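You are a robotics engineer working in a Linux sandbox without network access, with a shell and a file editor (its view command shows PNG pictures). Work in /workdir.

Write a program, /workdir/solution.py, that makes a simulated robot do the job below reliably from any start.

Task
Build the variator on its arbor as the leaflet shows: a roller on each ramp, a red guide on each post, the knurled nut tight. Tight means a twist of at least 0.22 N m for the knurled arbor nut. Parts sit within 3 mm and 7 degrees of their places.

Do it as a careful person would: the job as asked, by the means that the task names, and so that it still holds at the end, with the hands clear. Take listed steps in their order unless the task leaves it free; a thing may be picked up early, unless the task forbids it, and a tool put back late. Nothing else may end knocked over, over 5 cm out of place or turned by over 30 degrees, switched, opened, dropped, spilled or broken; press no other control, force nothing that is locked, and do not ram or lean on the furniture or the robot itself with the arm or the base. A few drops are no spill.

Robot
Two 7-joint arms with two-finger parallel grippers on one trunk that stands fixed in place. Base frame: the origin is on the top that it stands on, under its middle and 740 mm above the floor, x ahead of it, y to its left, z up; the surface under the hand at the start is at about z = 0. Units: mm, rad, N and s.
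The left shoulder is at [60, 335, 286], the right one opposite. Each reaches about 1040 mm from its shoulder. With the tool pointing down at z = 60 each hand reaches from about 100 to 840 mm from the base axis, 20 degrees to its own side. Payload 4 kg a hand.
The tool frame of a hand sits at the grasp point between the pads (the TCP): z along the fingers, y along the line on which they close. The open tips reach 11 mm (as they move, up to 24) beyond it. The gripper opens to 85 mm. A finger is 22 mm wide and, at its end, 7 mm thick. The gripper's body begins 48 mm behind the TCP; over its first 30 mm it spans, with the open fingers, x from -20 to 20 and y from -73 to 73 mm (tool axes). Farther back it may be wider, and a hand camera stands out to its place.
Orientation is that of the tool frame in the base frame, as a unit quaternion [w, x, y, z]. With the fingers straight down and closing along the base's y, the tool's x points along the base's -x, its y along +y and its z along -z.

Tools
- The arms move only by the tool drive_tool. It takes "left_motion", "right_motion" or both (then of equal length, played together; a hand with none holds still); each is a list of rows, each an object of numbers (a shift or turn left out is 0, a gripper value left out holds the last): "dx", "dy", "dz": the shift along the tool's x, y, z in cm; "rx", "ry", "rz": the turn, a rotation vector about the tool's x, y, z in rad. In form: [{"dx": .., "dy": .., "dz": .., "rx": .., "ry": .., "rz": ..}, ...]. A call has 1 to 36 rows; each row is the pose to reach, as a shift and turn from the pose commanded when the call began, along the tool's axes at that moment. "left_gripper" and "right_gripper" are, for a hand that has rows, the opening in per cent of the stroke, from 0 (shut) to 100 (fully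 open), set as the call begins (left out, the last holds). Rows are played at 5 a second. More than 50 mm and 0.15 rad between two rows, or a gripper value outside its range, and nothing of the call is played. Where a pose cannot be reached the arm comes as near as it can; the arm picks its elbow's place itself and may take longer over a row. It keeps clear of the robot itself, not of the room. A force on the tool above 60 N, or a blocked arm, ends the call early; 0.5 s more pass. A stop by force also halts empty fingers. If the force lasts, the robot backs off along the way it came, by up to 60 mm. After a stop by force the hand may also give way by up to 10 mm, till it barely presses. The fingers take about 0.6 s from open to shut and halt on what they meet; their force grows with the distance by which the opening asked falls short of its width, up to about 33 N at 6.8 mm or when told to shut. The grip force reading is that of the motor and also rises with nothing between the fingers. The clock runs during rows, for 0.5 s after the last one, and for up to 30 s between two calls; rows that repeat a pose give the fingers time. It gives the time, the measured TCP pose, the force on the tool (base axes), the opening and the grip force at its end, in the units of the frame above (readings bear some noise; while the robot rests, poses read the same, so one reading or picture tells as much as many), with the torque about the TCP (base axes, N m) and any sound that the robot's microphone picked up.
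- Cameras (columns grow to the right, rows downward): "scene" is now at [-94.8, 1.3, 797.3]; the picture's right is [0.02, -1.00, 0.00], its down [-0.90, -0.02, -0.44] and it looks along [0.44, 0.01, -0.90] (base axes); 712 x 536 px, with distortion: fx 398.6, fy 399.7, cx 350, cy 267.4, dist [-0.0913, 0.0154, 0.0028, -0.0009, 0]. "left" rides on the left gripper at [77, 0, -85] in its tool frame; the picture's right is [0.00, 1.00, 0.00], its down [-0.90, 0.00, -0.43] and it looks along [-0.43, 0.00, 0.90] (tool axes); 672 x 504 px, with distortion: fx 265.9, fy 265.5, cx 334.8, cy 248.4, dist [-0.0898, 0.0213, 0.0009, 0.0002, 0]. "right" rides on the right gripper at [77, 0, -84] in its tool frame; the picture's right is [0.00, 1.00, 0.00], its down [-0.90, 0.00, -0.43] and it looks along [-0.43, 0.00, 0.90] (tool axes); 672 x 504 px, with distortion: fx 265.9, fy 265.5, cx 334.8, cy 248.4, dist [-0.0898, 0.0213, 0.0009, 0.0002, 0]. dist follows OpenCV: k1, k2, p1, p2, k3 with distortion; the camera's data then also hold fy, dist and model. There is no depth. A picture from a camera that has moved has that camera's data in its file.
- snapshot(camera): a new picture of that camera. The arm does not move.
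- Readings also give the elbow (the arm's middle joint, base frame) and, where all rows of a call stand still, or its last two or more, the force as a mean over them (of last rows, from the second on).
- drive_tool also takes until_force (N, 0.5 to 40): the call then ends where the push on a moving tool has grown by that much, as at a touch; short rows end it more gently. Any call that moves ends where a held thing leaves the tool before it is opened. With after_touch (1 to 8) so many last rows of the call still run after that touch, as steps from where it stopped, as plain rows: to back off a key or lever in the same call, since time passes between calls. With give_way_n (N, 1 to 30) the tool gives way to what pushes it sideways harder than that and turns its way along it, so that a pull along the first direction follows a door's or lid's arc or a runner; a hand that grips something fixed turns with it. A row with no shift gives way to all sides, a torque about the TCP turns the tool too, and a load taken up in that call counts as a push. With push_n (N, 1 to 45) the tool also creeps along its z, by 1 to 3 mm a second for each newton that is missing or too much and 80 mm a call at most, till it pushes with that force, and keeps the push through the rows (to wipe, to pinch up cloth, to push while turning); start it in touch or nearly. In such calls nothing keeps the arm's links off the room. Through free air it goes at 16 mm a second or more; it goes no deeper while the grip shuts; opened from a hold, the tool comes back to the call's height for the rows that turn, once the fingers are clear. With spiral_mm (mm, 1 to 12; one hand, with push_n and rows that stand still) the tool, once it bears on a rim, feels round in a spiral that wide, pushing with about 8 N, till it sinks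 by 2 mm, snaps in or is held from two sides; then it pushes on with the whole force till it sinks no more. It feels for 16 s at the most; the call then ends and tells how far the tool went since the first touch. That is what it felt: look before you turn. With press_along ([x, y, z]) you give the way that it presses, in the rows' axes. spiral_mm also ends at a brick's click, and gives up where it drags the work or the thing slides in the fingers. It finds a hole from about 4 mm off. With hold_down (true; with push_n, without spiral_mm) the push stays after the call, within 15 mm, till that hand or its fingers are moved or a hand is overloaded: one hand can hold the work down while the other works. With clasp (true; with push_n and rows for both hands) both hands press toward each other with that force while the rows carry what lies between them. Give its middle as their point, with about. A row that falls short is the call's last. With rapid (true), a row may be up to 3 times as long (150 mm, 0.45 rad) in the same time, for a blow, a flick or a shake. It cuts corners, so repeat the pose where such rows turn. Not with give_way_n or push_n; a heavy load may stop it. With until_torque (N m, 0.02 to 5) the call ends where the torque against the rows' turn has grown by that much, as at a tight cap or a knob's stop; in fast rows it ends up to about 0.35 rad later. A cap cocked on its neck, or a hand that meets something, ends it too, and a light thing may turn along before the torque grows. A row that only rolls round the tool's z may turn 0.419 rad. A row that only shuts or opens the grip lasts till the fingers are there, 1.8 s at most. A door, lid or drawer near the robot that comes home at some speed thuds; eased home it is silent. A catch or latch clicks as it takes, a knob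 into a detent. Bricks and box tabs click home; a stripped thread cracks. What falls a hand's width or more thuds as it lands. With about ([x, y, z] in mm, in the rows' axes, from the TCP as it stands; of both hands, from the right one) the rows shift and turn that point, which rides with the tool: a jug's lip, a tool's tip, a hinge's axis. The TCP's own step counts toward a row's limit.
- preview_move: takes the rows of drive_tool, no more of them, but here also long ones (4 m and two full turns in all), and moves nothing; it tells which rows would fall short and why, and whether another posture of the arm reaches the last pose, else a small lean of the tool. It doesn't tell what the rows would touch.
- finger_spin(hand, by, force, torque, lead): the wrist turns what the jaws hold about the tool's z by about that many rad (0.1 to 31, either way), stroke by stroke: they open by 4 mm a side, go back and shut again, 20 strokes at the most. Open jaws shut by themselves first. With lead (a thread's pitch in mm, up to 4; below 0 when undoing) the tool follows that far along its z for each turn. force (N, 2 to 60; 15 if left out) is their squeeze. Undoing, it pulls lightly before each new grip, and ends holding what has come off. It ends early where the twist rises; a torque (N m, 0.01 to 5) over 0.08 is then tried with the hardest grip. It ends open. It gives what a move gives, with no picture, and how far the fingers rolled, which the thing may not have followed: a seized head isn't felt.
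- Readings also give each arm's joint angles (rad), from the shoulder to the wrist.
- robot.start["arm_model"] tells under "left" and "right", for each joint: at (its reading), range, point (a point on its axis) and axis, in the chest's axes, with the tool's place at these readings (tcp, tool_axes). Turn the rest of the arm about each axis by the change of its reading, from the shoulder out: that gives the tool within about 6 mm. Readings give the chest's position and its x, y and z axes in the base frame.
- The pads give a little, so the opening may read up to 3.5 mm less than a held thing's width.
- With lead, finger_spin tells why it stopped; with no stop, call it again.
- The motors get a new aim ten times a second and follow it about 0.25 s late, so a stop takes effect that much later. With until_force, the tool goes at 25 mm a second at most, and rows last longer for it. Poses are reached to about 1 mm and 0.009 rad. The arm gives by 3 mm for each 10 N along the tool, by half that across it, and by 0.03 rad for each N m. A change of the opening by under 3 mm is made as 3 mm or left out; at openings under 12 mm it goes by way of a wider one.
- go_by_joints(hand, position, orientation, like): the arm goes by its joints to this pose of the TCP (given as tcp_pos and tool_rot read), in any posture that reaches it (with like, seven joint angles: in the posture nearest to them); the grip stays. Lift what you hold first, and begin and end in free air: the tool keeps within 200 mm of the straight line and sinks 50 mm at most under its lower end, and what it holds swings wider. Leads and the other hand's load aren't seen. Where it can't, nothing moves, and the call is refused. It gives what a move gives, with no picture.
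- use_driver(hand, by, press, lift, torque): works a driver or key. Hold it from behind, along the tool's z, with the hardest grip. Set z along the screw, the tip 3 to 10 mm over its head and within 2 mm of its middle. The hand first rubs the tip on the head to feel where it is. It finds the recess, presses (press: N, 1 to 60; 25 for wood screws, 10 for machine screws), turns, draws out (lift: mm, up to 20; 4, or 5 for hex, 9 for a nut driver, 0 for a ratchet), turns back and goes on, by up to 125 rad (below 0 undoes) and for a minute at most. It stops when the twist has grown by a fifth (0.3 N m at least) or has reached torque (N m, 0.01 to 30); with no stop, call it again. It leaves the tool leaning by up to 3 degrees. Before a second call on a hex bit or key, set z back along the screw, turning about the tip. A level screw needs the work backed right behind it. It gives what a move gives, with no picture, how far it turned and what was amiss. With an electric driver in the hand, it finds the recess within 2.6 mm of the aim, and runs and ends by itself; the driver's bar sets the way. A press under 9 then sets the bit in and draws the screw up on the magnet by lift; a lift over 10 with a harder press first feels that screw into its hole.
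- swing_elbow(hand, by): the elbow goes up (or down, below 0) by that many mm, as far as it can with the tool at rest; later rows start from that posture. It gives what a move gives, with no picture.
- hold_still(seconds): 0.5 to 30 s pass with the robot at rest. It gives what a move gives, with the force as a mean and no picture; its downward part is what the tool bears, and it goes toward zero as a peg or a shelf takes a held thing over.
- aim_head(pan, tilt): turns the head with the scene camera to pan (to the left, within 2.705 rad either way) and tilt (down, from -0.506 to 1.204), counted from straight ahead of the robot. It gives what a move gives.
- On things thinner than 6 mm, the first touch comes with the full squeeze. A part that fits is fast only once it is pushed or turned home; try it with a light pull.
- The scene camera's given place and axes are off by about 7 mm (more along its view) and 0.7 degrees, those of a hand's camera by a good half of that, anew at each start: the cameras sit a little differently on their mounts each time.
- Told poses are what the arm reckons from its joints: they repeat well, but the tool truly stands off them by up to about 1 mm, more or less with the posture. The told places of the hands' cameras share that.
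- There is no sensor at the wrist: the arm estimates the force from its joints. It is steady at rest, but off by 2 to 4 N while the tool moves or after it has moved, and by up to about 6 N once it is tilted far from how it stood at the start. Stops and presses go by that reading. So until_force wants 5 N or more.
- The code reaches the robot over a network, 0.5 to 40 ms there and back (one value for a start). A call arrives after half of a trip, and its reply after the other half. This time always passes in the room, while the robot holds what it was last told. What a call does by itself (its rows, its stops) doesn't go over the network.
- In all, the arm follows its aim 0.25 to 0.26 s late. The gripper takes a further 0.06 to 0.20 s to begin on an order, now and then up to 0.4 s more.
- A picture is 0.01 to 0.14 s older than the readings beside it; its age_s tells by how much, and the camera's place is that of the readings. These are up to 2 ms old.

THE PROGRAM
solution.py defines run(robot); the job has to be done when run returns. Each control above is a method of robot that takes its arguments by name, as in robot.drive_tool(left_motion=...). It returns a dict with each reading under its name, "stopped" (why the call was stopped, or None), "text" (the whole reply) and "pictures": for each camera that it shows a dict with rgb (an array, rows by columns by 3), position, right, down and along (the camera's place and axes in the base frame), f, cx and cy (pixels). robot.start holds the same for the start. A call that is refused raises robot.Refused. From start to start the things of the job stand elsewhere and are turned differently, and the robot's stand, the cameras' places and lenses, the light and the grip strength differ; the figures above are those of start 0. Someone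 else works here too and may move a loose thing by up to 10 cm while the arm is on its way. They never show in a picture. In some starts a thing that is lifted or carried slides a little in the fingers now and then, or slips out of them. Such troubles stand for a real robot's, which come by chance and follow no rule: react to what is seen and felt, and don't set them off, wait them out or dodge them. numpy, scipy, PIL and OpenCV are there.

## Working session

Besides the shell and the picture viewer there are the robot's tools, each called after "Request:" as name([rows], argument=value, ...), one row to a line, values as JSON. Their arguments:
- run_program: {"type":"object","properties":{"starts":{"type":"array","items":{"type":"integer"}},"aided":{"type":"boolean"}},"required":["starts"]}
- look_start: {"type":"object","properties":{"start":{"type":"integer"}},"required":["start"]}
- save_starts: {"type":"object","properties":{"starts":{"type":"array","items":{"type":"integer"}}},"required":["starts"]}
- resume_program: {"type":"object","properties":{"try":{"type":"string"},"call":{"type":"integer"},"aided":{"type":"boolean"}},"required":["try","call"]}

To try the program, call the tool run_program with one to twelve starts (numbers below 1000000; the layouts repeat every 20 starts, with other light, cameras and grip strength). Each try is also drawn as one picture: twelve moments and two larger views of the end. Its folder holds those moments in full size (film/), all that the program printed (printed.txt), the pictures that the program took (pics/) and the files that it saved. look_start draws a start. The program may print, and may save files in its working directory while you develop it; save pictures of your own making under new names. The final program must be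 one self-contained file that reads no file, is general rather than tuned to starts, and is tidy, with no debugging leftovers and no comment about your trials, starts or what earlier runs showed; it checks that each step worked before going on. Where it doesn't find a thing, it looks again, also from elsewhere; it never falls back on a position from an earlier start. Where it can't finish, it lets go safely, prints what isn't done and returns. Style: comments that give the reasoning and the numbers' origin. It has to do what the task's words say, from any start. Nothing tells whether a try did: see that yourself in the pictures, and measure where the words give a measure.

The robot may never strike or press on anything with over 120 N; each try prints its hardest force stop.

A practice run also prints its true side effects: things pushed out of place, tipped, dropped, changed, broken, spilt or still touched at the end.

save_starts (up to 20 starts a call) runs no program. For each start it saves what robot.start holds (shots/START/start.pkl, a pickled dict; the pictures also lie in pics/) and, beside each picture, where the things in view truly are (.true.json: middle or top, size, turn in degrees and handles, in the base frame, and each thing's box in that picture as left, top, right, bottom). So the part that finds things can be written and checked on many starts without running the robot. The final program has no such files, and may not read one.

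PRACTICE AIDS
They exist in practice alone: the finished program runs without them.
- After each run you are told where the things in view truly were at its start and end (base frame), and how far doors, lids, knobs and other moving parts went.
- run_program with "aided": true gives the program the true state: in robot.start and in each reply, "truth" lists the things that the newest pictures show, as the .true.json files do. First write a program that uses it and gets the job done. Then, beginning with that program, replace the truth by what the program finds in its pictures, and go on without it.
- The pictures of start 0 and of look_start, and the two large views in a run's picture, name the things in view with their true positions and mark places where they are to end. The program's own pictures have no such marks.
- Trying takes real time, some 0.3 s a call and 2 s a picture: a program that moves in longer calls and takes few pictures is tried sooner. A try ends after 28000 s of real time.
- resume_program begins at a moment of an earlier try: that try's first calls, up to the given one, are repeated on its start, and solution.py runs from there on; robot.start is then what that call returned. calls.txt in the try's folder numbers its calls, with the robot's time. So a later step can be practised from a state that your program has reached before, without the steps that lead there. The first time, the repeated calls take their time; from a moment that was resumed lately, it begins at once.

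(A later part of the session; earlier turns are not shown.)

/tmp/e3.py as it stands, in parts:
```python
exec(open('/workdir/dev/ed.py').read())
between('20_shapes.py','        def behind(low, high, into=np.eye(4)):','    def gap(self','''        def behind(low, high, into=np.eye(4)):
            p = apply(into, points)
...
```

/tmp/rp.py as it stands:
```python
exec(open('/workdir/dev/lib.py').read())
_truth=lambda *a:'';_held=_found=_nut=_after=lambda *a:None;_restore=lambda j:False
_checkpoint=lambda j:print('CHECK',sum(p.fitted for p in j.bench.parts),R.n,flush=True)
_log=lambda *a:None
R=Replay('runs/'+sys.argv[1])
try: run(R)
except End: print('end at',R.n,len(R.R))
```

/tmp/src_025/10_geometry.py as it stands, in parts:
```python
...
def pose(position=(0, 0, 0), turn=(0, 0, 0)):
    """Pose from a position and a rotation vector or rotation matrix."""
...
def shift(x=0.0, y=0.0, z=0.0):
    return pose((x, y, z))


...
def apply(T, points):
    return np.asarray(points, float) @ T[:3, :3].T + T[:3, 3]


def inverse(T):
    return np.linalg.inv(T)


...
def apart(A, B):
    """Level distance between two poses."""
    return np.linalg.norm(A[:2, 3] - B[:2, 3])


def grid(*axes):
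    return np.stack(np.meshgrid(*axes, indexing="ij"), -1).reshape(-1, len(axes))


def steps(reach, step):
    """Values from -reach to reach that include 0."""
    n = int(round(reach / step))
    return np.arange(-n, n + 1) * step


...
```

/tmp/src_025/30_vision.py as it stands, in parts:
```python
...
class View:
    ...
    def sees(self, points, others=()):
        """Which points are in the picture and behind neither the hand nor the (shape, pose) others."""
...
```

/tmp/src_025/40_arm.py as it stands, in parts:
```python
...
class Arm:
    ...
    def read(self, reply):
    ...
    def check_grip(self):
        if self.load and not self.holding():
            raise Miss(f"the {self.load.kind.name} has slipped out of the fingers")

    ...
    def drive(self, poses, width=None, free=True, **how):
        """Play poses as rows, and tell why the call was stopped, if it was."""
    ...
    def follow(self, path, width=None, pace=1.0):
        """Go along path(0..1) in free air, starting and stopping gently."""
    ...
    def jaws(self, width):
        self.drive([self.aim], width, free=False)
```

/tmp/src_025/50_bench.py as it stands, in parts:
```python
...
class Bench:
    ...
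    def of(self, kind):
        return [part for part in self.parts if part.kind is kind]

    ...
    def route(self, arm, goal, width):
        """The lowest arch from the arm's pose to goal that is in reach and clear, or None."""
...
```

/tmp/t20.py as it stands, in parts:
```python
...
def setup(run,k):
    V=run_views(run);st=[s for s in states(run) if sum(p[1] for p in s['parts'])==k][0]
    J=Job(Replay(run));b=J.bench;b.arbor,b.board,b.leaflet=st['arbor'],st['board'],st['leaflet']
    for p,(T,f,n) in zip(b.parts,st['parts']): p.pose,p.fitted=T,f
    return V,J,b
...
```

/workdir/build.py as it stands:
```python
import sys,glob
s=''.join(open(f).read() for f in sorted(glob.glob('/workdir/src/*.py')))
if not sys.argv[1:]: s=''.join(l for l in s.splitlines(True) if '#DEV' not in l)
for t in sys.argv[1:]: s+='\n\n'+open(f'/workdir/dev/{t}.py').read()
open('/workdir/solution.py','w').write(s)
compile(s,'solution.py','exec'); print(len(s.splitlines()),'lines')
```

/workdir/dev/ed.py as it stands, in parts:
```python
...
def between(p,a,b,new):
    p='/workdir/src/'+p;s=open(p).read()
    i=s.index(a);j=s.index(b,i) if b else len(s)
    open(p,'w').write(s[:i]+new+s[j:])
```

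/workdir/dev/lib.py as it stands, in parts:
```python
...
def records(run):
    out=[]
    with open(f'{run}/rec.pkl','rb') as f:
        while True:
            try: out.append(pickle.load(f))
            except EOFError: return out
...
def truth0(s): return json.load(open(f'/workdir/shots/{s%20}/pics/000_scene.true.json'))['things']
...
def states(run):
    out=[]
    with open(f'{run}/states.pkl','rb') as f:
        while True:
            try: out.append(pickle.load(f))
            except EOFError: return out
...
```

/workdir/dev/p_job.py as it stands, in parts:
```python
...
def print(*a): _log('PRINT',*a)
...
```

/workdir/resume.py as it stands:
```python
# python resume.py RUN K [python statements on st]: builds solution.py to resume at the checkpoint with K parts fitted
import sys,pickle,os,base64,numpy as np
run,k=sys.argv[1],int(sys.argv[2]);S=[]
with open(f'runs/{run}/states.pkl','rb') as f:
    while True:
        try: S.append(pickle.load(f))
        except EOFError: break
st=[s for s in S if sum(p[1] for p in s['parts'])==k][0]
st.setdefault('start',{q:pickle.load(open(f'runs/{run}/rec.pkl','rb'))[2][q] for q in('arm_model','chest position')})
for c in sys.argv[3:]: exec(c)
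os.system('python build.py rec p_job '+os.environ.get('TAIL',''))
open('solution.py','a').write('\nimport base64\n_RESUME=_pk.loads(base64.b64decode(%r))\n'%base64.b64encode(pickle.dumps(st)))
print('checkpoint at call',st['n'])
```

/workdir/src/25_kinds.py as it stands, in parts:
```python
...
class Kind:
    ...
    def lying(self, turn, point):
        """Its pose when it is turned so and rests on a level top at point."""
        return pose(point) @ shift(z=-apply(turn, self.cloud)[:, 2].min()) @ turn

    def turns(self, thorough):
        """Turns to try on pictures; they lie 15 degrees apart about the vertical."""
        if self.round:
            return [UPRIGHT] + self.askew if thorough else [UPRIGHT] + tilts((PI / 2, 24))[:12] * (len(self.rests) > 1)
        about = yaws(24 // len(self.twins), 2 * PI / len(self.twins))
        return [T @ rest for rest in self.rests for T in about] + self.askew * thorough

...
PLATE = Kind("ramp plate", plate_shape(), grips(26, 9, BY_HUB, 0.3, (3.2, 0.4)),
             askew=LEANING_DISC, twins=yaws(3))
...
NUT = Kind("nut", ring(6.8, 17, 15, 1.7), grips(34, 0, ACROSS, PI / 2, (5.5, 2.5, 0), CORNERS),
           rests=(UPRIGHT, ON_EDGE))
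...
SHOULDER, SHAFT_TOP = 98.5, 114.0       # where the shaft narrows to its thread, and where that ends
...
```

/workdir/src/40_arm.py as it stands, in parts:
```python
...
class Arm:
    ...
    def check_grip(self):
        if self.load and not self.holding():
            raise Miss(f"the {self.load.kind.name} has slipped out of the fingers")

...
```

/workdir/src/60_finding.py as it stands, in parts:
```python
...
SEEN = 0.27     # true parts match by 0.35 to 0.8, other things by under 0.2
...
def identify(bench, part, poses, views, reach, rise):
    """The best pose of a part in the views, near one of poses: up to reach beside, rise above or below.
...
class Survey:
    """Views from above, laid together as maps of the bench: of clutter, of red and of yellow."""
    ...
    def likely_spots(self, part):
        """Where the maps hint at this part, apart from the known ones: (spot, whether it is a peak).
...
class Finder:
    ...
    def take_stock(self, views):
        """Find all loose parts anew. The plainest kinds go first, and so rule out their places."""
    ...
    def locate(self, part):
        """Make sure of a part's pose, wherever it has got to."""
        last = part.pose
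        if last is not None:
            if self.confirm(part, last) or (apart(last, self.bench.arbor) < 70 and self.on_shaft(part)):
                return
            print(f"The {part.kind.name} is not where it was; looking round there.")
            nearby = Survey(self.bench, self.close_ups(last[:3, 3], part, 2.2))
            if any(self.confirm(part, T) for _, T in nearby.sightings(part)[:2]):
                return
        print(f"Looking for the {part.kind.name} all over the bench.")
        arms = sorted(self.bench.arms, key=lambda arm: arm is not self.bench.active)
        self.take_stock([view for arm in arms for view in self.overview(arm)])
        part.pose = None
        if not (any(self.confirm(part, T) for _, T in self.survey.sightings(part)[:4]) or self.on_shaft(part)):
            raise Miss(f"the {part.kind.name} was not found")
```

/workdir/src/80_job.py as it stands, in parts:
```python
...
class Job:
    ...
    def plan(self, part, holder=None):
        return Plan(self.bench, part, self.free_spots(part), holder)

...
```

View /workdir/pics/a.png

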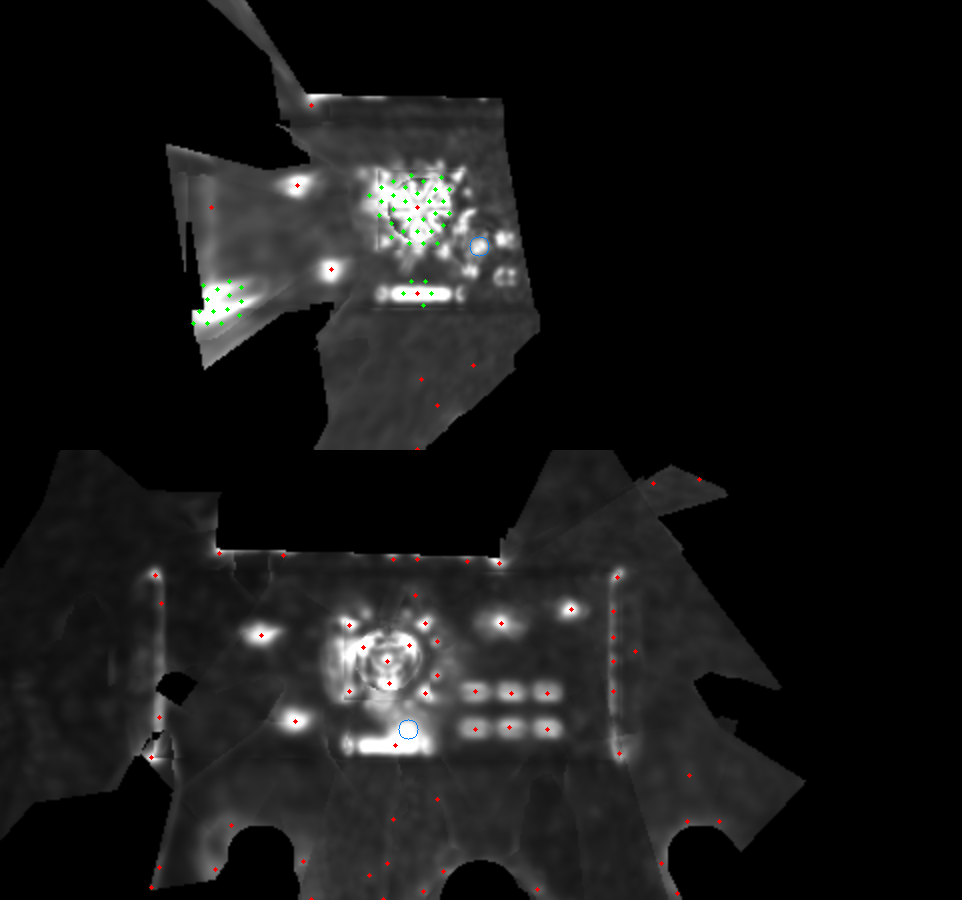

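```bash
cd /workdir; sed -i "s/between('20_shapes.py'/between('10_geometry.py'/" /tmp/e3.py; python /tmp/e3.py
cat > /tmp/e4.py <<'EOF'
exec(open('/workdir/dev/ed.py').read())
between('60_finding.py','    def likely_spots(self, part):','    @cached_property','''    def likely_spots(self, part, spacing):
        """Where the maps hint at this part, apart from the known ones; the likeliest first."""
        kind = part.kind
        level = cv2.GaussianBlur(self.maps[kind.colour], (0, 0), 0.45 * kind.radius / self.CELL)
        # Peaks count most, but their flanks too: beside the label or the arbor a part makes no peak of its own.
        merit = level * (1 + 2 * (level == maximum_filter(level, 5)))
        merit *= (level > (0.15 if kind.count > 1 else 0.07)) & (self.cover >= 2)

        def rule_out(point, radius):
            merit[np.linalg.norm(self.ground[..., :2] - point[:2], axis=2) < radius] = 0

        for other in self.bench.parts:
            if other is not part and other.pose is not None and (not other.fitted or other.kind is kind):
                rule_out(other.pose[:3, 3], other.kind.radius)
        while merit.any():
            spot = self.ground[np.unravel_index(merit.argmax(), merit.shape)].copy()
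            rule_out(spot, spacing)
            yield spot

    def sightings(self, part):
        """Where the views may show this part: (match, pose), best first."""
        kind, bench, found = part.kind, self.bench, []
        wanted = sum(other is part or other.pose is None for other in bench.of(kind))
        reach = 9 if kind.colour else max(18, 0.6 * kind.radius)
        for tried, spot in enumerate(self.likely_spots(part, 1.2 * reach)):
            # The search ends early once enough plain matches have stood up to some rivals.
            plain = sum(score > 1.3 * SEEN for score, _ in found) >= wanted
            if tried >= (50 if not plain else 3 if kind.radius > 30 else 10):
                break
            around = spot + grid(steps(12, 12), steps(12, 12), [12])
            views = [view for view in self.views if view.sees(around, self.screens).mean() > 0.7]
            views = sorted(views, key=lambda view: np.linalg.norm(view.eye - spot))[:4]
            if len(views) >= 2:
                # At the board's edge it may lie on the table or the board; on that, also on a peg.
                spot[2] = 10 if spot[2] < 20 else spot[2] + 5
                poses = [kind.lying(turn, spot) for turn in kind.turns(kind.round and not kind.colour)]
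                score, T = identify(bench, part, poses, views, reach, 11)
                if score > 0.6 * SEEN:
                    # Neighbouring spots may lead to the same thing; its best match counts.
                    rivals = [result for result in found if apart(T, result[1]) < 8]
                    found = [result for result in found if apart(T, result[1]) >= 8]
                    found.append(max(rivals + [(score, T)], key=lambda result: result[0]))
        return sorted(found, key=lambda result: -result[0])

''')
EOF
python /tmp/e4.py
cat > /tmp/t23.py <<'EOF'
__name__='x';exec(open('/tmp/t20.py').read())
for run,k,ks,kind,c in(('runs/025_start118',9,(629,632,635),PLATE,(305,4)),('runs/025_start114',14,(628, 631, 634, 637, 640, 643, 646, 651, 654, 657),NUT,(256,110)),('runs/025_start114',14,(610,613,616),NUT,(256,110))):
    V,J,b=setup(run,k);pl=b.of(kind)[0];pl.pose=None;t=time.time()
    S=Survey(b,[V[n] for n in ks]);print(time.time()-t)
    L=[s.round() for s in S.likely_spots(pl,1.2*max(18,.6*kind.radius))];print(len(L),[(i,s) for i,s in enumerate(L) if np.hypot(s[0]-c[0],s[1]-c[1])<25])
    t=time.time();print([(round(s,2),T[:3,3]) for s,T in S.sightings(pl)],time.time()-t)
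EOF
python /tmp/t23.py
cat > /tmp/t24.py <<'EOF'
# initial survey on recorded runs vs truth
__name__='x';exec(open('/tmp/t20.py').read())
for run in sys.argv[1:]:
    V,J,b=setup(run,0);R=records(run);n0=states(run)[0]['n'];old=[p.pose for p in b.parts]
    vs=[v for n,v in sorted(V.items()) if n<=n0 and v.cam!='scene' and abs(v.hand[0][1][2,3]-220)<3 and abs(v.hand[0][1][2,2]+1)<1e-3]
    t=time.time();J.finder.take_stock(vs);tr=R[n0][2].get('truth') or []
    tr=truth0(int(run.split('start')[1]));out=[]
    for p in b.parts:
        key={'roller':'weight'}.get(p.kind.name,p.kind.name.split()[-1])
        d=min(np.linalg.norm(apply(p.pose,p.kind.middle)-x['centre']) for x in tr if x['name'].split()[-1]==key) if p.pose is not None else -1
        out.append(round(float(d),1))
    print(run,len(vs),'%.0f s'%(time.time()-t),out,flush=True)
EOF
(python /tmp/t24.py runs/025_start10? > /tmp/o1 2>&1 &  python /tmp/t24.py runs/025_start11? > /tmp/o2 2>&1; wait); cat /tmp/o1 /tmp/o2
```

```text
0.4549896717071533
170 [(3, array([306.,  15.,  12.])), (27, array([309., -18.,  12.]))]
[(np.float64(0.52), array([305.41,   5.66,  22.69]))] 2.517768383026123
1.5502989292144775
383 [(30, array([237., 108.,  12.])), (37, array([258., 114.,  12.])), (49, array([255.,  90.,  12.])), (67, array([276., 102.,  12.]))]
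[(np.float64(0.61), array([256.26, 110.4 ,  19.5 ])), (np.float64(0.27), array([396.05, 329.42,  23.61]))] 30.092221975326538
0.31049537658691406
121 [(0, array([234., 114.,  12.])), (15, array([240.,  93.,  12.])), (22, array([258., 111.,  12.])), (31, array([264.,  90.,  12.])), (33, array([270., 129.,  12.]))]
[(np.float64(0.55), array([256.37, 109.48,  19.5 ])), (np.float64(0.17), array([229.17, 156.77,  25.82]))] 6.621753692626953
runs/025_start100 10 64 s [1.5, 0.9, 1.7, 0.7, 0.8, 0.8, 0.7, 0.7, 0.6, 0.9, 1.3, 1.0, 0.9, 0.9, 2.3]
runs/025_start101 10 51 s [1.3, 0.7, 1.4, 0.5, 0.5, 0.4, 0.5, 0.6, 0.4, 0.4, 0.9, 1.1, 0.7, 0.5, 2.2]
runs/025_start104 10 64 s [1.2, 0.5, 1.4, 0.5, 0.5, 0.1, 0.3, 0.3, 0.3, 0.1, 0.9, 0.7, 0.6, 0.5, 2.0]
runs/025_start105 10 55 s [1.4, 1.7, 1.4, 0.3, 0.7, 0.7, 0.7, 0.8, 0.4, 0.8, 0.3, 0.9, 0.8, 0.9, 1.2]
runs/025_start109 10 92 s [0.6, 10.6, 1.5, 0.4, 0.2, 0.2, 2.0, 0.3, 2.5, 0.7, 2.3, 0.6, 0.6, 0.7, 1.2]
runs/025_start110 10 51 s [0.7, 1.1, 1.3, 0.7, 0.8, 0.8, 0.8, 1.0, 0.8, 0.6, 1.4, 0.8, 0.7, 1.1, 0.9]
runs/025_start112 10 50 s [0.9, 1.0, 1.1, 1.0, 0.8, 1.0, 0.7, 0.8, 1.0, 1.1, 0.6, 0.6, 1.2, 1.6, 0.6]
runs/025_start114 10 53 s [1.3, 1.1, 1.2, 0.4, 0.6, 0.5, 0.4, 0.6, 0.5, 0.5, 0.6, 1.0, 1.0, 1.0, 1.2]
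runs/025_start116 10 53 s [1.3, 1.3, 1.2, 0.4, 0.5, 0.4, 0.6, 0.4, 0.3, 0.4, 1.2, 0.7, 0.9, 0.8, 2.1]
runs/025_start118 10 58 s [1.2, 1.1, 1.4, 0.4, 0.5, 0.4, 0.5, 0.5, 0.4, 0.4, 0.7, 0.7, 0.6, 0.7, 2.2]
```

```bash
cd /workdir; python resume.py 025_start118 9 "T=np.eye(4);T[:3,3]=(359,90,68.3);st['parts'][9]=(T,False,0);st['active']='right'"; cat >> solution.py <<'EOF'
_ck=_checkpoint
class _Halt(Exception): pass
def _checkpoint(job):
    _ck(job)
    if sum(p.fitted for p in job.bench.parts)>=11: raise _Halt()
EOF
python /tmp/names.py | head
```

```text
2098 lines
checkpoint at call 491
unused local r in gap
unused local z in gap
unused local period in yaws
unused local width in grips
unused local height in grips
unused local about in turns
unused local middle in search
unused local pace in follow
unused local robot in __init__
unused local kind in of
```

Request:
resume_program(try="025_start118", call=511, aided=true)

```text
start 118: the program ran to its end; ended at 663 s after 84 calls; force stops 0; side effects: none; picture: runs/026_start118/film.png
truly, at the start (base frame, mm): brass spacer middle [265.0, 230.0, 23.0], turned -90.0 degrees; drive boss middle [240.0, 90.0, 29.0], turned -53.0 degrees; variator pulley middle [395.0, 280.0, 33.0], turned -90.0 degrees; roller weight middle [255.0, -40.0, 21.0], turned -90.0 degrees; roller weight middle [255.0, -95.0, 21.0], turned -90.0 degrees; roller weight middle [255.0, -150.0, 21.0], turned -90.0 degrees; roller weight middle [310.0, -40.0, 21.0], turned -90.0 degrees; roller weight middle [310.0, -95.0, 21.0], turned -90.0 degrees; roller weight middle [310.0, -150.0, 21.0], turned -90.0 degrees; ramp plate middle [415.0, -80.0, 26.0], turned -90.0 degrees; slide guide middle [196.0, -223.0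, 9.0], turned -18.0 degrees; slide guide middle [440.0, -233.0, 21.0], turned 171.0 degrees; slide guide middle [487.0, -190.0, 21.0], turned 111.0 degrees; arbor washer middle [435.0, -185.0, 22.0], turned -90.0 degrees; knurled arbor nut middle [222.0, 393.0, 20.0], turned 58.0 degrees; variator leaflet middle [618.0, 47.0, 133.0], turned -91.0 degrees
truly, at the end (base frame, mm): variator pulley middle [360.0, 90.0, 78.0], turned -85.0 degrees; ramp plate middle [360.0, 90.0, 96.0], turned 35.0 degrees; slide guide middle [382.0, 58.0, 94.0], turned -56.0 degrees; slide guide middle [440.0, -233.0, 21.0], turned 171.0 degrees; slide guide middle [487.0, -190.0, 21.0], turned 111.0 degrees; arbor washer middle [435.0, -185.0, 22.0], turned -90.0 degrees; knurled arbor nut middle [222.0, 393.0, 20.0], turned 58.0 degrees; variator arbor middle [360.0, 90.0, 63.0], turned -90.0 degrees; variator parts board middle [350.0, 90.0, 13.0], turned -90.0 degrees; variator leaflet middle [618.0, 47.0, 133.0], turned -91.0 degrees
^^^^
  File "solution.py", line 2106, in _checkpoint
    if sum(p.fitted for p in job.bench.parts)>=11: raise _Halt()
                                                   ^^^^^^^^^^^^^
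<run_path>._Halt

calls 83 real 146 s cpu 43 s
```

```bash
cd /workdir; grep -E "PRINT|FOUND|grip|spiral|plan" runs/026_start118/log.txt | sed 's/  */ /g' | cut -c1-150 | head -14
cat > dev/p_drop.py <<'EOF'
# development only: lets go of some parts on their way, to practise the recovery
_put0=Job.put; _rng=None; _todo=None
def _put(self,arm,plan):
    global _rng,_todo
    b=self.bench
    if _rng is None:
        _rng=np.random.default_rng(int(abs(b.arbor[0,3]*1e6))%100000)
        w=np.array([3,2,2,1,1,1,1,1,1,3,1.5,1.5,1.5,3,3.]);_todo=set(_rng.choice(15,4,replace=False,p=w/w.sum()).tolist());_log('DROPS',_todo)
    part=arm.load;k=b.parts.index(part)
    if k in _todo and plan.seating:
        _todo.discard(k)
        height=SHAFT_TOP+12-apply(plan.goal,part.kind.cloud)[:,2].min()
        path=b.route(arm,shift(z=height)@plan.goal@arm.grip,arm.width)
        if path:
            share=_rng.uniform(0.3,0.95)
            arm.follow(lambda s:path(s*share))
            _log('DROP',part.kind.name,'share %.2f'%share,(arm.tcp@inverse(arm.grip))[:3,3],'arbor',b.arbor[:2,3])
            arm.drive([path(min(1,share+0.04)),path(min(1,share+0.08))],arm.span+6);arm.jaws(0)
            arm.check_grip()
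    return _put0(self,arm,plan)
Job.put=_put
EOF
python build.py rec p_job p_drop; timeout 300 python /tmp/rp.py 025_start100 2>&1 | tail -5
```

```text
[18 565s] FOUND ramp plate [352.22 82.47 108.79] tilt 43 yaw -120.0 m 0.39 true-est [ 0.59 0.39 -1.08] tilt 45 yaw -78.0
[18 565s] plan left cost 3.3 span 26 seat rise 0.0 lean 0.75 [ 0. -0. 30.51]
[29 597s] grip [-0.23 0.09 0.21] width 25.6 26 [-0.2 -0.1 0. ]
[48 618s] FOUND ramp plate [359.53 89.99 89.29] tilt 0 yaw 6.3 m 0.70 true-est [0.47 0.01 0.84] tilt 0 yaw 36.0
[57 627s] FOUND guide [ 196.34 -222.66 8.5 ] tilt 0 yaw -17.8 m 0.57 true-est [-0.34 -0.34 0.5 ] tilt 0 yaw -18.0
[57 627s] plan left cost 1.3 span 18 seat rise 0.0 lean 0.00 [ 0. -0. 28.34]
[64 645s] grip [ 1.01 0.39 -0.04] width 18.0 18 [ 0.7 -0.6 0.4]
[83 663s] FOUND guide [381.92 58.63 93.15] tilt 0 yaw -55.4 m 0.53 true-est [ 0.08 -0.63 0.85] tilt 0 yaw -56.0
2121 lines
CHECK 1 126
CHECK 2 161
CHECK 3 196
DIVERGED at 199 drive_tool snapshot
end at 199 693
```

Request:
run_program(starts=[120,121,123,125,126,128,131,133,135,137], aided=true)

```text
start 120: the program ran to its end; ended at 1063 s after 972 calls; force stops 0; side effects: none; picture: runs/027_start120/film.png
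truly, at the start (base frame, mm): brass spacer middle [265.0, 230.0, 23.0], turned -90.0 degrees; drive boss middle [188.0, 66.0, 17.0], turned 124.0 degrees; variator pulley middle [395.0, 280.0, 33.0], turned -90.0 degrees; roller weight middle [255.0, -40.0, 21.0], turned -90.0 degrees; roller weight middle [255.0, -95.0, 21.0], turned -90.0 degrees; roller weight middle [255.0, -150.0, 21.0], turned -90.0 degrees; roller weight middle [310.0, -40.0, 21.0], turned -90.0 degrees; roller weight middle [310.0, -95.0, 21.0], turned -90.0 degrees; roller weight middle [310.0, -150.0, 21.0], turned -90.0 degrees; ramp plate middle [415.0, -80.0, 26.0], turned -90.0 degrees; slide guide middle [213.0, -167.0, 21.0], turned 121.0 degrees; slide guide middle [363.0, -280.0, 6.0], turned -138.0 degrees; slide guide middle [433.0, -236.0, 21.0], turned -19.0 degrees; arbor washer middle [435.0, -185.0, 22.0], turned -90.0 degrees; knurled arbor nut middle [156.0, 203.0, 8.0], turned 162.0 degrees; variator leaflet middle [609.0, 69.0, 133.0], turned -88.0 degrees
truly, at the end (base frame, mm): drive boss middle [360.0, 91.0, 74.0], turned -165.0 degrees; variator pulley middle [360.0, 91.0, 78.0], turned -92.0 degrees; roller weight middle [382.0, 102.0, 77.0], turned 29.0 degrees; roller weight middle [338.0, 79.0, 77.0], turned 28.0 degrees; roller weight middle [359.0, 66.0, 77.0], turned 88.0 degrees; roller weight middle [339.0, 104.0, 77.0], turned -31.0 degrees; roller weight middle [361.0, 116.0, 77.0], turned -92.0 degrees; roller weight middle [382.0, 78.0, 77.0], turned -31.0 degrees; ramp plate middle [455.0, -41.0, 18.0], turned 151.0 degrees; slide guide middle [213.0, -167.0, 21.0], turned 121.0 degrees; slide guide middle [363.0, -280.0, 6.0], turned -138.0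 degrees; slide guide middle [433.0, -236.0, 21.0], turned -19.0 degrees; arbor washer middle [435.0, -185.0, 22.0], turned -90.0 degrees; knurled arbor nut middle [156.0, 203.0, 8.0], turned 162.0 degrees
calls 972 real 1731 s cpu 288 s

start 121: the program ran to its end; ended at 1886 s after 1314 calls; force stops 0; side effects: none; picture: runs/027_start121/film.png
truly, at the start (base frame, mm): brass spacer middle [265.0, 230.0, 23.0], turned -90.0 degrees; drive boss middle [192.0, 7.0, 17.0], turned -36.0 degrees; variator pulley middle [395.0, 280.0, 33.0], turned -90.0 degrees; roller weight middle [255.0, -40.0, 21.0], turned -90.0 degrees; roller weight middle [255.0, -95.0, 21.0], turned -90.0 degrees; roller weight middle [255.0, -150.0, 21.0], turned -90.0 degrees; roller weight middle [310.0, -40.0, 21.0], turned -90.0 degrees; roller weight middle [310.0, -95.0, 21.0], turned -90.0 degrees; roller weight middle [310.0, -150.0, 21.0], turned -90.0 degrees; ramp plate middle [415.0, -80.0, 26.0], turned -90.0 degrees; slide guide middle [164.0, -210.0, 9.0], turned 81.0 degrees; slide guide middle [380.0, -185.0, 21.0], turned -80.0 degrees; slide guide middle [329.0, -244.0, 21.0], turned 124.0 degrees; arbor washer middle [435.0, -185.0, 22.0], turned -90.0 degrees; knurled arbor nut middle [165.0, 311.0, 8.0], turned 173.0 degrees; variator leaflet middle [614.0, 101.0, 133.0], turned -89.0 degrees
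truly, at the end (base frame, mm): drive boss middle [360.0, 91.0, 74.0], turned 157.0 degrees; variator pulley middle [360.0, 91.0, 78.0], turned 151.0 degrees; roller weight middle [338.0, 77.0, 77.0], turned -147.0 degrees; roller weight middle [360.0, 66.0, 77.0], turned -88.0 degrees; roller weight middle [338.0, 103.0, 77.0], turned 151.0 degrees; roller weight middle [53.0, -17.0, 9.0], turned 154.0 degrees; roller weight middle [310.0, -95.0, 21.0], turned -90.0 degrees; roller weight middle [310.0, -150.0, 21.0], turned -90.0 degrees; ramp plate middle [415.0, -80.0, 26.0], turned -90.0 degrees; slide guide middle [164.0, -210.0, 9.0], turned 81.0 degrees; slide guide middle [380.0, -185.0, 21.0], turned -80.0 degrees; slide guide middle [329.0, -244.0, 21.0], turned 124.0 degrees; arbor washer middle [435.0, -185.0, 22.0], turned -90.0 degrees; knurled arbor nut middle [165.0, 311.0, 8.0], turned 173.0 degrees
calls 1314 real 3222 s cpu 1194 s

start 123: the program ran to its end; ended at 1586 s after 1393 calls; force stops 0; side effects: none; picture: runs/027_start123/film.png
truly, at the start (base frame, mm): brass spacer middle [265.0, 230.0, 23.0], turned -90.0 degrees; drive boss middle [238.0, 180.0, 29.0], turned 121.0 degrees; variator pulley middle [356.0, 227.0, 33.0], turned -90.0 degrees; roller weight middle [255.0, -40.0, 21.0], turned -90.0 degrees; roller weight middle [255.0, -95.0, 21.0], turned -90.0 degrees; roller weight middle [255.0, -150.0, 21.0], turned -90.0 degrees; roller weight middle [310.0, -40.0, 21.0], turned -90.0 degrees; roller weight middle [310.0, -95.0, 21.0], turned -90.0 degrees; roller weight middle [310.0, -150.0, 21.0], turned -90.0 degrees; ramp plate middle [415.0, -80.0, 26.0], turned -90.0 degrees; slide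 guide middle [185.0, 103.0, 9.0], turned 47.0 degrees; slide guide middle [453.0, -226.0, 21.0], turned -85.0 degrees; slide guide middle [472.0, -274.0, 9.0], turned 5.0 degrees; arbor washer middle [435.0, -185.0, 22.0], turned -90.0 degrees; knurled arbor nut middle [286.0, 417.0, 20.0], turned 100.0 degrees; variator leaflet middle [610.0, 133.0, 133.0], turned -89.0 degrees
truly, at the end (base frame, mm): variator pulley middle [361.0, 89.0, 77.0], turned -93.0 degrees; ramp plate middle [361.0, 89.0, 96.0], turned -93.0 degrees; slide guide middle [382.0, 122.0, 93.0], turned 57.0 degrees; slide guide middle [323.0, 91.0, 93.0], turned 177.0 degrees; slide guide middle [378.0, 55.0, 93.0], turned -64.0 degrees; arbor washer middle [361.0, 90.0, 103.0], turned -52.0 degrees; knurled arbor nut middle [360.0, 89.0, 112.0], turned -39.0 degrees
calls 1393 real 2785 s cpu 247 s

start 125: the program ran to its end; ended at 1427 s after 1029 calls; force stops 0; side effects: none; picture: runs/027_start125/film.png
truly, at the start (base frame, mm): brass spacer middle [265.0, 230.0, 23.0], turned -90.0 degrees; drive boss middle [237.0, 335.0, 29.0], turned 71.0 degrees; variator pulley middle [395.0, 280.0, 33.0], turned -90.0 degrees; roller weight middle [255.0, -40.0, 21.0], turned -90.0 degrees; roller weight middle [255.0, -95.0, 21.0], turned -90.0 degrees; roller weight middle [255.0, -150.0, 21.0], turned -90.0 degrees; roller weight middle [310.0, -40.0, 21.0], turned -90.0 degrees; roller weight middle [310.0, -95.0, 21.0], turned -90.0 degrees; roller weight middle [310.0, -150.0, 21.0], turned -90.0 degrees; ramp plate middle [415.0, -80.0, 26.0], turned -90.0 degrees; slide guide middle [195.0, -266.0, 9.0], turned 120.0 degrees; slide guide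 middle [362.0, -272.0, 9.0], turned -89.0 degrees; slide guide middle [296.0, -243.0, 21.0], turned -34.0 degrees; arbor washer middle [435.0, -185.0, 22.0], turned -90.0 degrees; knurled arbor nut middle [192.0, 225.0, 8.0], turned -58.0 degrees; variator leaflet middle [619.0, 121.0, 133.0], turned -91.0 degrees
truly, at the end (base frame, mm): variator pulley middle [361.0, 91.0, 77.0], turned -92.0 degrees; ramp plate middle [360.0, 91.0, 96.0], turned -91.0 degrees; slide guide middle [323.0, 92.0, 93.0], turned 178.0 degrees; slide guide middle [380.0, 123.0, 93.0], turned 58.0 degrees; slide guide middle [379.0, 57.0, 93.0], turned -61.0 degrees; arbor washer middle [361.0, 91.0, 103.0], turned -85.0 degrees; knurled arbor nut middle [360.0, 91.0, 112.0], turned -17.0 degrees
calls 1029 real 2406 s cpu 324 s

start 126: the program ran to its end; ended at 1150 s after 858 calls; force stops 0; side effects: none; picture: runs/027_start126/film.png
truly, at the start (base frame, mm): brass spacer middle [265.0, 230.0, 23.0], turned -90.0 degrees; drive boss middle [271.0, 38.0, 29.0], turned -147.0 degrees; variator pulley middle [395.0, 280.0, 33.0], turned -90.0 degrees; roller weight middle [255.0, -40.0, 21.0], turned -90.0 degrees; roller weight middle [255.0, -95.0, 21.0], turned -90.0 degrees; roller weight middle [255.0, -150.0, 21.0], turned -90.0 degrees; roller weight middle [310.0, -40.0, 21.0], turned -90.0 degrees; roller weight middle [310.0, -95.0, 21.0], turned -90.0 degrees; roller weight middle [310.0, -150.0, 21.0], turned -90.0 degrees; ramp plate middle [415.0, -80.0, 26.0], turned -90.0 degrees; slide guide middle [223.0, -272.0, 9.0], turned 111.0 degrees; slide guide middle [337.0, -183.0, 21.0], turned -56.0 degrees; slide guide middle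 [382.0, -279.0, 9.0], turned -177.0 degrees; arbor washer middle [435.0, -185.0, 22.0], turned -90.0 degrees; knurled arbor nut middle [243.0, 390.0, 20.0], turned -109.0 degrees; variator leaflet middle [600.0, 90.0, 133.0], turned -90.0 degrees
truly, at the end (base frame, mm): variator pulley middle [360.0, 91.0, 77.0], turned -88.0 degrees; ramp plate middle [360.0, 90.0, 96.0], turned -88.0 degrees; slide guide middle [322.0, 89.0, 93.0], turned -178.0 degrees; slide guide middle [381.0, 58.0, 93.0], turned -58.0 degrees; slide guide middle [378.0, 125.0, 93.0], turned 61.0 degrees; knurled arbor nut middle [360.0, 90.0, 112.0], turned -129.0 degrees
calls 858 real 2023 s cpu 222 s

start 128: the program ran to its end; ended at 618 s after 513 calls; force stops 2, the hardest at 60 N; side effects: none; picture: runs/027_start128/film.png
truly, at the start (base frame, mm): brass spacer middle [265.0, 230.0, 23.0], turned -90.0 degrees; drive boss middle [251.0, 346.0, 29.0], turned 38.0 degrees; variator pulley middle [395.0, 280.0, 33.0], turned -90.0 degrees; roller weight middle [255.0, -40.0, 21.0], turned -90.0 degrees; roller weight middle [255.0, -95.0, 21.0], turned -90.0 degrees; roller weight middle [255.0, -150.0, 21.0], turned -90.0 degrees; roller weight middle [310.0, -40.0, 21.0], turned -90.0 degrees; roller weight middle [310.0, -95.0, 21.0], turned -90.0 degrees; roller weight middle [310.0, -150.0, 21.0], turned -90.0 degrees; ramp plate middle [415.0, -80.0, 26.0], turned -90.0 degrees; slide guide middle [257.0, 0.0, 21.0], turned 75.0 degrees; slide guide middle [373.0, -170.0, 21.0], turned 65.0 degrees; slide guide middle [441.0, -241.0, 21.0], turned 61.0 degrees; arbor washer middle [435.0, -185.0, 22.0], turned -90.0 degrees; knurled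 arbor nut middle [184.0, 221.0, 8.0], turned 154.0 degrees; variator leaflet middle [600.0, 90.0, 133.0], turned -90.0 degrees
truly, at the end (base frame, mm): brass spacer middle [394.0, 132.0, 31.0], turned -112.0 degrees; drive boss middle [251.0, 346.0, 29.0], turned 38.0 degrees; variator pulley middle [395.0, 280.0, 33.0], turned -90.0 degrees; roller weight middle [255.0, -40.0, 21.0], turned -90.0 degrees; roller weight middle [255.0, -95.0, 21.0], turned -90.0 degrees; roller weight middle [255.0, -150.0, 21.0], turned -90.0 degrees; roller weight middle [310.0, -40.0, 21.0], turned -90.0 degrees; roller weight middle [310.0, -95.0, 21.0], turned -90.0 degrees; roller weight middle [310.0, -150.0, 21.0], turned -90.0 degrees; ramp plate middle [415.0, -80.0, 26.0], turned -90.0 degrees; slide guide middle [257.0, 0.0, 21.0], turned 75.0 degrees; slide guide middle [373.0, -170.0, 21.0], turned 65.0 degrees; slide guide middle [441.0, -241.0, 21.0], turned 61.0 degrees; arbor washer middle [435.0, -185.0, 22.0], turned -90.0 degrees; knurled arbor nut middle [184.0, 221.0, 8.0], turned 154.0 degrees
calls 513 real 1075 s cpu 179 s

start 131: the program ran to its end; ended at 5005 s after 1435 calls; force stops 0; side effects: none; picture: runs/027_start131/film.png
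truly, at the start (base frame, mm): brass spacer middle [265.0, 230.0, 23.0], turned -90.0 degrees; drive boss middle [162.0, -4.0, 17.0], turned -79.0 degrees; variator pulley middle [395.0, 280.0, 33.0], turned -90.0 degrees; roller weight middle [255.0, -40.0, 21.0], turned -90.0 degrees; roller weight middle [255.0, -95.0, 21.0], turned -90.0 degrees; roller weight middle [255.0, -150.0, 21.0], turned -90.0 degrees; roller weight middle [310.0, -40.0, 21.0], turned -90.0 degrees; roller weight middle [310.0, -95.0, 21.0], turned -90.0 degrees; roller weight middle [310.0, -150.0, 21.0], turned -90.0 degrees; ramp plate middle [415.0, -80.0, 26.0], turned -90.0 degrees; slide guide middle [199.0, -144.0, 8.0], turned 91.0 degrees; slide guide middle [488.0, -237.0, 21.0], turned 117.0 degrees; slide guide middle [376.0, -277.0, 9.0], turned 30.0 degrees; arbor washer middle [435.0, -185.0, 22.0], turned -90.0 degrees; knurled arbor nut middle [176.0, 239.0, 8.0], turned -127.0 degrees; variator leaflet middle [603.0, 111.0, 133.0], turned -90.0 degrees
truly, at the end (base frame, mm): variator pulley middle [359.0, 90.0, 78.0], turned -90.0 degrees; ramp plate middle [360.0, 90.0, 96.0], turned 31.0 degrees; slide guide middle [322.0, 90.0, 94.0], turned -179.0 degrees; slide guide middle [379.0, 57.0, 94.0], turned -59.0 degrees; slide guide middle [379.0, 124.0, 94.0], turned 59.0 degrees; arbor washer middle [360.0, 90.0, 104.0], turned 12.0 degrees; knurled arbor nut middle [360.0, 90.0, 120.0], turned -73.0 degrees
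calls 1435 real 9909 s cpu 535 s

start 133: the program ran to its end; ended at 777 s after 619 calls; force stops 1, the hardest at 60 N; side effects: none; picture: runs/027_start133/film.png
truly, at the start (base frame, mm): brass spacer middle [215.0, 230.0, 23.0], turned -90.0 degrees; drive boss middle [114.0, 112.0, 17.0], turned 123.0 degrees; variator pulley middle [345.0, 280.0, 33.0], turned -90.0 degrees; roller weight middle [205.0, -40.0, 21.0], turned -90.0 degrees; roller weight middle [205.0, -95.0, 21.0], turned -90.0 degrees; roller weight middle [205.0, -150.0, 21.0], turned -90.0 degrees; roller weight middle [260.0, -40.0, 21.0], turned -90.0 degrees; roller weight middle [260.0, -95.0, 21.0], turned -90.0 degrees; roller weight middle [260.0, -150.0, 21.0], turned -90.0 degrees; ramp plate middle [365.0, -80.0, 26.0], turned -90.0 degrees; slide guide middle [118.0, -45.0, 9.0], turned -36.0 degrees; slide guide middle [252.0, -274.0, 9.0], turned 110.0 degrees; slide guide middle [402.0, -236.0, 21.0], turned 149.0 degrees; arbor washer middle [385.0, -185.0, 22.0], turned -90.0 degrees; knurled arbor nut middle [172.0, 146.0, 20.0], turned -60.0 degrees; variator leaflet middle [554.0, 33.0, 133.0], turned -90.0 degrees
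truly, at the end (base frame, mm): drive boss middle [309.0, 91.0, 74.0], turned 76.0 degrees; variator pulley middle [309.0, 91.0, 78.0], turned -148.0 degrees; roller weight middle [310.0, 62.0, 81.0], turned -127.0 degrees; roller weight middle [205.0, -95.0, 21.0], turned -90.0 degrees; roller weight middle [205.0, -150.0, 21.0], turned -90.0 degrees; roller weight middle [260.0, -40.0, 21.0], turned -90.0 degrees; roller weight middle [287.0, 103.0, 77.0], turned 154.0 degrees; roller weight middle [288.0, 79.0, 77.0], turned -148.0 degrees; ramp plate middle [365.0, -80.0, 26.0], turned -90.0 degrees; slide guide middle [118.0, -45.0, 9.0], turned -36.0 degrees; slide guide middle [252.0, -274.0, 9.0], turned 110.0 degrees; slide guide middle [402.0, -236.0, 21.0], turned 149.0 degrees; arbor washer middle [385.0, -185.0, 22.0], turned -90.0 degrees; knurled arbor nut middle [172.0, 146.0, 20.0], turned -60.0 degrees
calls 619 real 1579 s cpu 309 s

start 135: the program ran to its end; ended at 1671 s after 1183 calls; force stops 0; side effects: none; picture: runs/027_start135/film.png
truly, at the start (base frame, mm): brass spacer middle [265.0, 280.0, 23.0], turned -90.0 degrees; drive boss middle [212.0, 227.0, 29.0], turned 94.0 degrees; variator pulley middle [395.0, 330.0, 33.0], turned -90.0 degrees; roller weight middle [255.0, 10.0, 21.0], turned -90.0 degrees; roller weight middle [255.0, -45.0, 21.0], turned -90.0 degrees; roller weight middle [255.0, -100.0, 21.0], turned -90.0 degrees; roller weight middle [310.0, 10.0, 21.0], turned -90.0 degrees; roller weight middle [310.0, -45.0, 21.0], turned -90.0 degrees; roller weight middle [310.0, -100.0, 21.0], turned -90.0 degrees; ramp plate middle [415.0, -30.0, 26.0], turned -90.0 degrees; slide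 guide middle [213.0, -6.0, 21.0], turned -144.0 degrees; slide guide middle [485.0, -220.0, 9.0], turned 83.0 degrees; slide guide middle [473.0, -116.0, 21.0], turned 142.0 degrees; arbor washer middle [435.0, -135.0, 22.0], turned -90.0 degrees; knurled arbor nut middle [281.0, 469.0, 20.0], turned 113.0 degrees; variator leaflet middle [605.0, 145.0, 133.0], turned -91.0 degrees
truly, at the end (base frame, mm): variator pulley middle [360.0, 140.0, 77.0], turned -89.0 degrees; ramp plate middle [360.0, 140.0, 96.0], turned -89.0 degrees; slide guide middle [380.0, 107.0, 93.0], turned -59.0 degrees; slide guide middle [322.0, 140.0, 93.0], turned -179.0 degrees; slide guide middle [379.0, 174.0, 93.0], turned 59.0 degrees; knurled arbor nut middle [360.0, 140.0, 112.0], turned 28.0 degrees
calls 1183 real 2998 s cpu 419 s

start 137: the program ran to its end; ended at 1460 s after 1132 calls; force stops 0; side effects: none; picture: runs/027_start137/film.png
truly, at the start (base frame, mm): brass spacer middle [265.0, 230.0, 23.0], turned -90.0 degrees; drive boss middle [164.0, 114.0, 17.0], turned -46.0 degrees; variator pulley middle [395.0, 280.0, 33.0], turned -90.0 degrees; roller weight middle [255.0, -40.0, 21.0], turned -90.0 degrees; roller weight middle [255.0, -95.0, 21.0], turned -90.0 degrees; roller weight middle [255.0, -150.0, 21.0], turned -90.0 degrees; roller weight middle [310.0, -40.0, 21.0], turned -90.0 degrees; roller weight middle [310.0, -95.0, 21.0], turned -90.0 degrees; roller weight middle [310.0, -150.0, 21.0], turned -90.0 degrees; ramp plate middle [415.0, -80.0, 26.0], turned -90.0 degrees; slide guide middle [189.0, -215.0, 9.0], turned -52.0 degrees; slide guide middle [387.0, -178.0, 21.0], turned 166.0 degrees; slide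 guide middle [475.0, -212.0, 21.0], turned 140.0 degrees; arbor washer middle [435.0, -185.0, 22.0], turned -90.0 degrees; knurled arbor nut middle [200.0, 165.0, 14.0], turned 176.0 degrees; variator leaflet middle [608.0, 79.0, 133.0], turned -90.0 degrees
truly, at the end (base frame, mm): variator pulley middle [361.0, 90.0, 77.0], turned -92.0 degrees; ramp plate middle [360.0, 90.0, 96.0], turned -93.0 degrees; slide guide middle [378.0, 56.0, 93.0], turned -63.0 degrees; slide guide middle [381.0, 121.0, 93.0], turned 57.0 degrees; slide guide middle [323.0, 92.0, 93.0], turned 177.0 degrees; knurled arbor nut middle [360.0, 90.0, 112.0], turned 26.0 degrees
calls 1132 real 2745 s cpu 331 s
```

```bash
cd /workdir; for s in 120 121 123 125 126 128 131 133 135 137; do echo "== $s"; grep -E "PRINT|DROP " runs/027_start$s/log.txt | sed 's/  */ /g; s/; the commanded.*//; s/ [0-9]*s\]/]/; s/PRINT //; s/has slipped out of the fingers/slip/; s/is not where it was; looking round there/NOTHERE/; s/ all over the bench/ ALL/; s/ arbor \[.*//' | cut -c1-90 | awk '{k=$0; sub(/^\[[0-9]*\] /,"",k); if(k==p){n++} else {if(n) printf " x%d", n+1; n=0; printf " | %s", $0}; p=k} END{print ""}' | cut -c1-1100; done
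```

```text
== 120
 | [145] DROP drive boss share 0.61 [299.53 88.91 133.8 ] | [147] the drive boss slip | [166] The drive boss NOTHERE. | [225] the drive boss has slid in the fingers | [333] DROP roller share 0.54 [331.98 -32.63 98.69] | [335] the roller slip | [345] The roller NOTHERE. | [554] DROP ramp plate share 0.57 [389.29 27.42 155.3 ] | [556] the ramp plate slip | [575] The ramp plate NOTHERE. | [600] the jaws shut to 0 mm on the ramp plate x9 | [746] Looking for the ramp plate ALL. | [806] the jaws shut to 0 mm on the ramp plate x10 | [972] Not fitted: ramp plate, guide, guide, guide, washer, nut
== 121
 | [110] DROP spacer share 0.48 [315.93 165.36 113.4 ] | [112] the spacer slip | [135] the spacer is no longer seen where it was x9 | [276] Looking for the spacer ALL. | [336] the spacer is no longer seen where it was | [346] The spacer NOTHERE. | [410] DROP drive boss share 0.59 [273.55 65.29 129.61] | [411] row 1 steps farther than a row can; nothing moved | [588] DROP roller share 0.70 [353.78 54.28 137.7 ] | [590] the roller slip | [600] The roller NOTHERE. | [609] no view of the roller | [610] Looking for the roller ALL. | [642] the roller was not found | [643] Looking for the roller ALL. | [687] the roller was not found | [688] Looking for the roller ALL. | [720] the roller was not found | [721] Looking for the roller ALL. | [765] the roller was not found | [766] Looking for the roller ALL. | [798] the roller was not found | [799] Looking for the roller ALL. | [843] the roller was not found | [844] Looking for the roller ALL. | [876] the roller was not found | [877] Looking for the roller ALL. | [921] the roller was not found | [922] Looking for the roller ALL. | [954] the roll
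== 123
 | [110] DROP spacer share 0.54 [326.54 152.58 120.1 ] | [112] the spacer slip | [278] DROP roller share 0.49 [294.16 -41.67 90.6 ] | [280] the roller slip | [290] The roller NOTHERE. | [382] DROP roller share 0.89 [381.56 73.25 140.21] | [384] the roller slip | [462] the roller did not go into its seat x9 | [910] Looking for the roller ALL. | [1015] DROP roller share 0.75 [366.41 69.36 140.39] | [1017] the roller slip | [1027] The roller NOTHERE. | [1393] The variator is built and its nut is tight.
== 125
 | [145] DROP drive boss share 0.93 [360.14 93.29 147.5 ] | [147] the drive boss slip | [185] DROP pulley share 0.49 [382.9 186.67 107.9 ] | [187] the pulley slip | [197] The pulley NOTHERE. | [289] the roller is no longer seen where it was | [299] The roller NOTHERE. | [432] DROP roller share 0.54 [335.46 9.88 97.7 ] | [434] the roller slip | [444] The roller NOTHERE. | [581] the guide slip | [591] The guide NOTHERE. | [617] the fingers met something beside the guide x4 | [693] the guide slip | [837] DROP guide share 0.43 [ 502.02 -153.21 101.5 ] | [839] the guide slip | [849] The guide NOTHERE. | [1029] The variator is built and its nut is tight.
== 126
 | [110] DROP spacer share 0.42 [307.57 177.88 106.2 ] | [112] the spacer slip | [167] DROP drive boss share 0.54 [318.81 68.38 129.5 ] | [169] the drive boss slip | [507] DROP guide share 0.64 [326.02 -13.95 105.3 ] | [509] the guide slip | [519] The guide NOTHERE. | [608] DROP guide share 0.77 [394.53 80.78 138.5 ] | [610] the guide slip | [620] The guide NOTHERE. | [780] the nut is no longer seen where it was | [790] The nut NOTHERE. | [858] The variator is built and its nut is tight.
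== 128
 | [110] DROP spacer share 0.62 [335.41 136.58 126.9 ] | [112] the spacer slip | [129] the jaws shut to 0 mm on the spacer x9 | [279] Looking for the spacer ALL. | [344] the jaws shut to 0 mm on the spacer | [364] the spacer slip | [382] the jaws shut to 0 mm on the spacer x2 | [419] the spacer slip | [437] the jaws shut to 0 mm on the spacer x5 | [513] Not fitted: spacer, drive boss, pulley, roller, roller, roller, roller, roller, roll
== 131
 | [110] DROP spacer share 0.60 [332.97 140.92 125.4 ] | [112] the spacer slip | [135] the spacer is no longer seen where it was x9 | [249] Looking for the spacer ALL. | [309] the jaws shut to 0 mm on the spacer x4 | [489] DROP roller share 0.51 [306.78 31.57 119.61] | [491] the roller slip | [501] The roller NOTHERE. | [704] DROP roller share 0.34 [301.94 -47.5 95.17] | [706] the roller slip | [716] The roller NOTHERE. | [990] DROP nut share 0.94 [358.32 90.81 138. ] | [992] the nut slip | [1021] the nut did not come off x9 | [1192] Looking for the nut ALL. | [1243] the nut did not come off x10 | [1435] Not fitted: nut
== 133
 | [285] DROP roller share 0.79 [315.12 66.22 140.99] | [287] the roller slip | [297] no way was found to move the roller; dragging it x9 | [423] Looking for the roller ALL. | [476] no way was found to move the roller; dragging it x10 | [619] Not fitted: roller, roller, roller, roller, ramp plate, guide, guide, guide, washer,
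== 135
 | [255] DROP roller share 0.30 [331.95 2.34 89.72] | [257] the roller slip | [347] DROP roller share 0.44 [357.9 -6.05 85.18] | [349] the roller slip | [359] The roller NOTHERE. x2 | [526] the ramp plate slip | [616] DROP guide share 0.69 [428.24 110.29 115.7 ] | [618] the guide slip | [628] The guide NOTHERE. | [646] no way was found to move the guide; dragging it | [648] no clear way for the left arm | [658] no way was found to move the guide; dragging it | [683] the fingers met something beside the guide | [695] no way was found to move the guide; dragging it x6 | [779] Looking for the guide ALL. | [907] the guide slip | [917] The guide NOTHERE. | [984] DROP washer share 0.42 [423.92 -20.43 103.5 ] | [986] the washer slip | [1005] the jaws shut to 0 mm on the washer | [1183] The variator is built and its nut is tight.
== 137
 | [110] DROP spacer share 0.81 [353.55 103.05 135.5 ] | [112] the spacer slip | [135] the spacer is no longer seen where it was x5 | [220] The spacer NOTHERE. | [465] DROP roller share 0.88 [380.86 71.83 140.4 ] | [467] the roller slip | [477] The roller NOTHERE. | [486] Looking for the roller ALL. | [661] the ramp plate slip | [671] The ramp plate NOTHERE. | [903] DROP nut share 0.43 [239.82 78.53 99.7 ] | [905] the nut slip | [999] the nut is no longer seen where it was | [1132] The variator is built and its nut is tight.
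```

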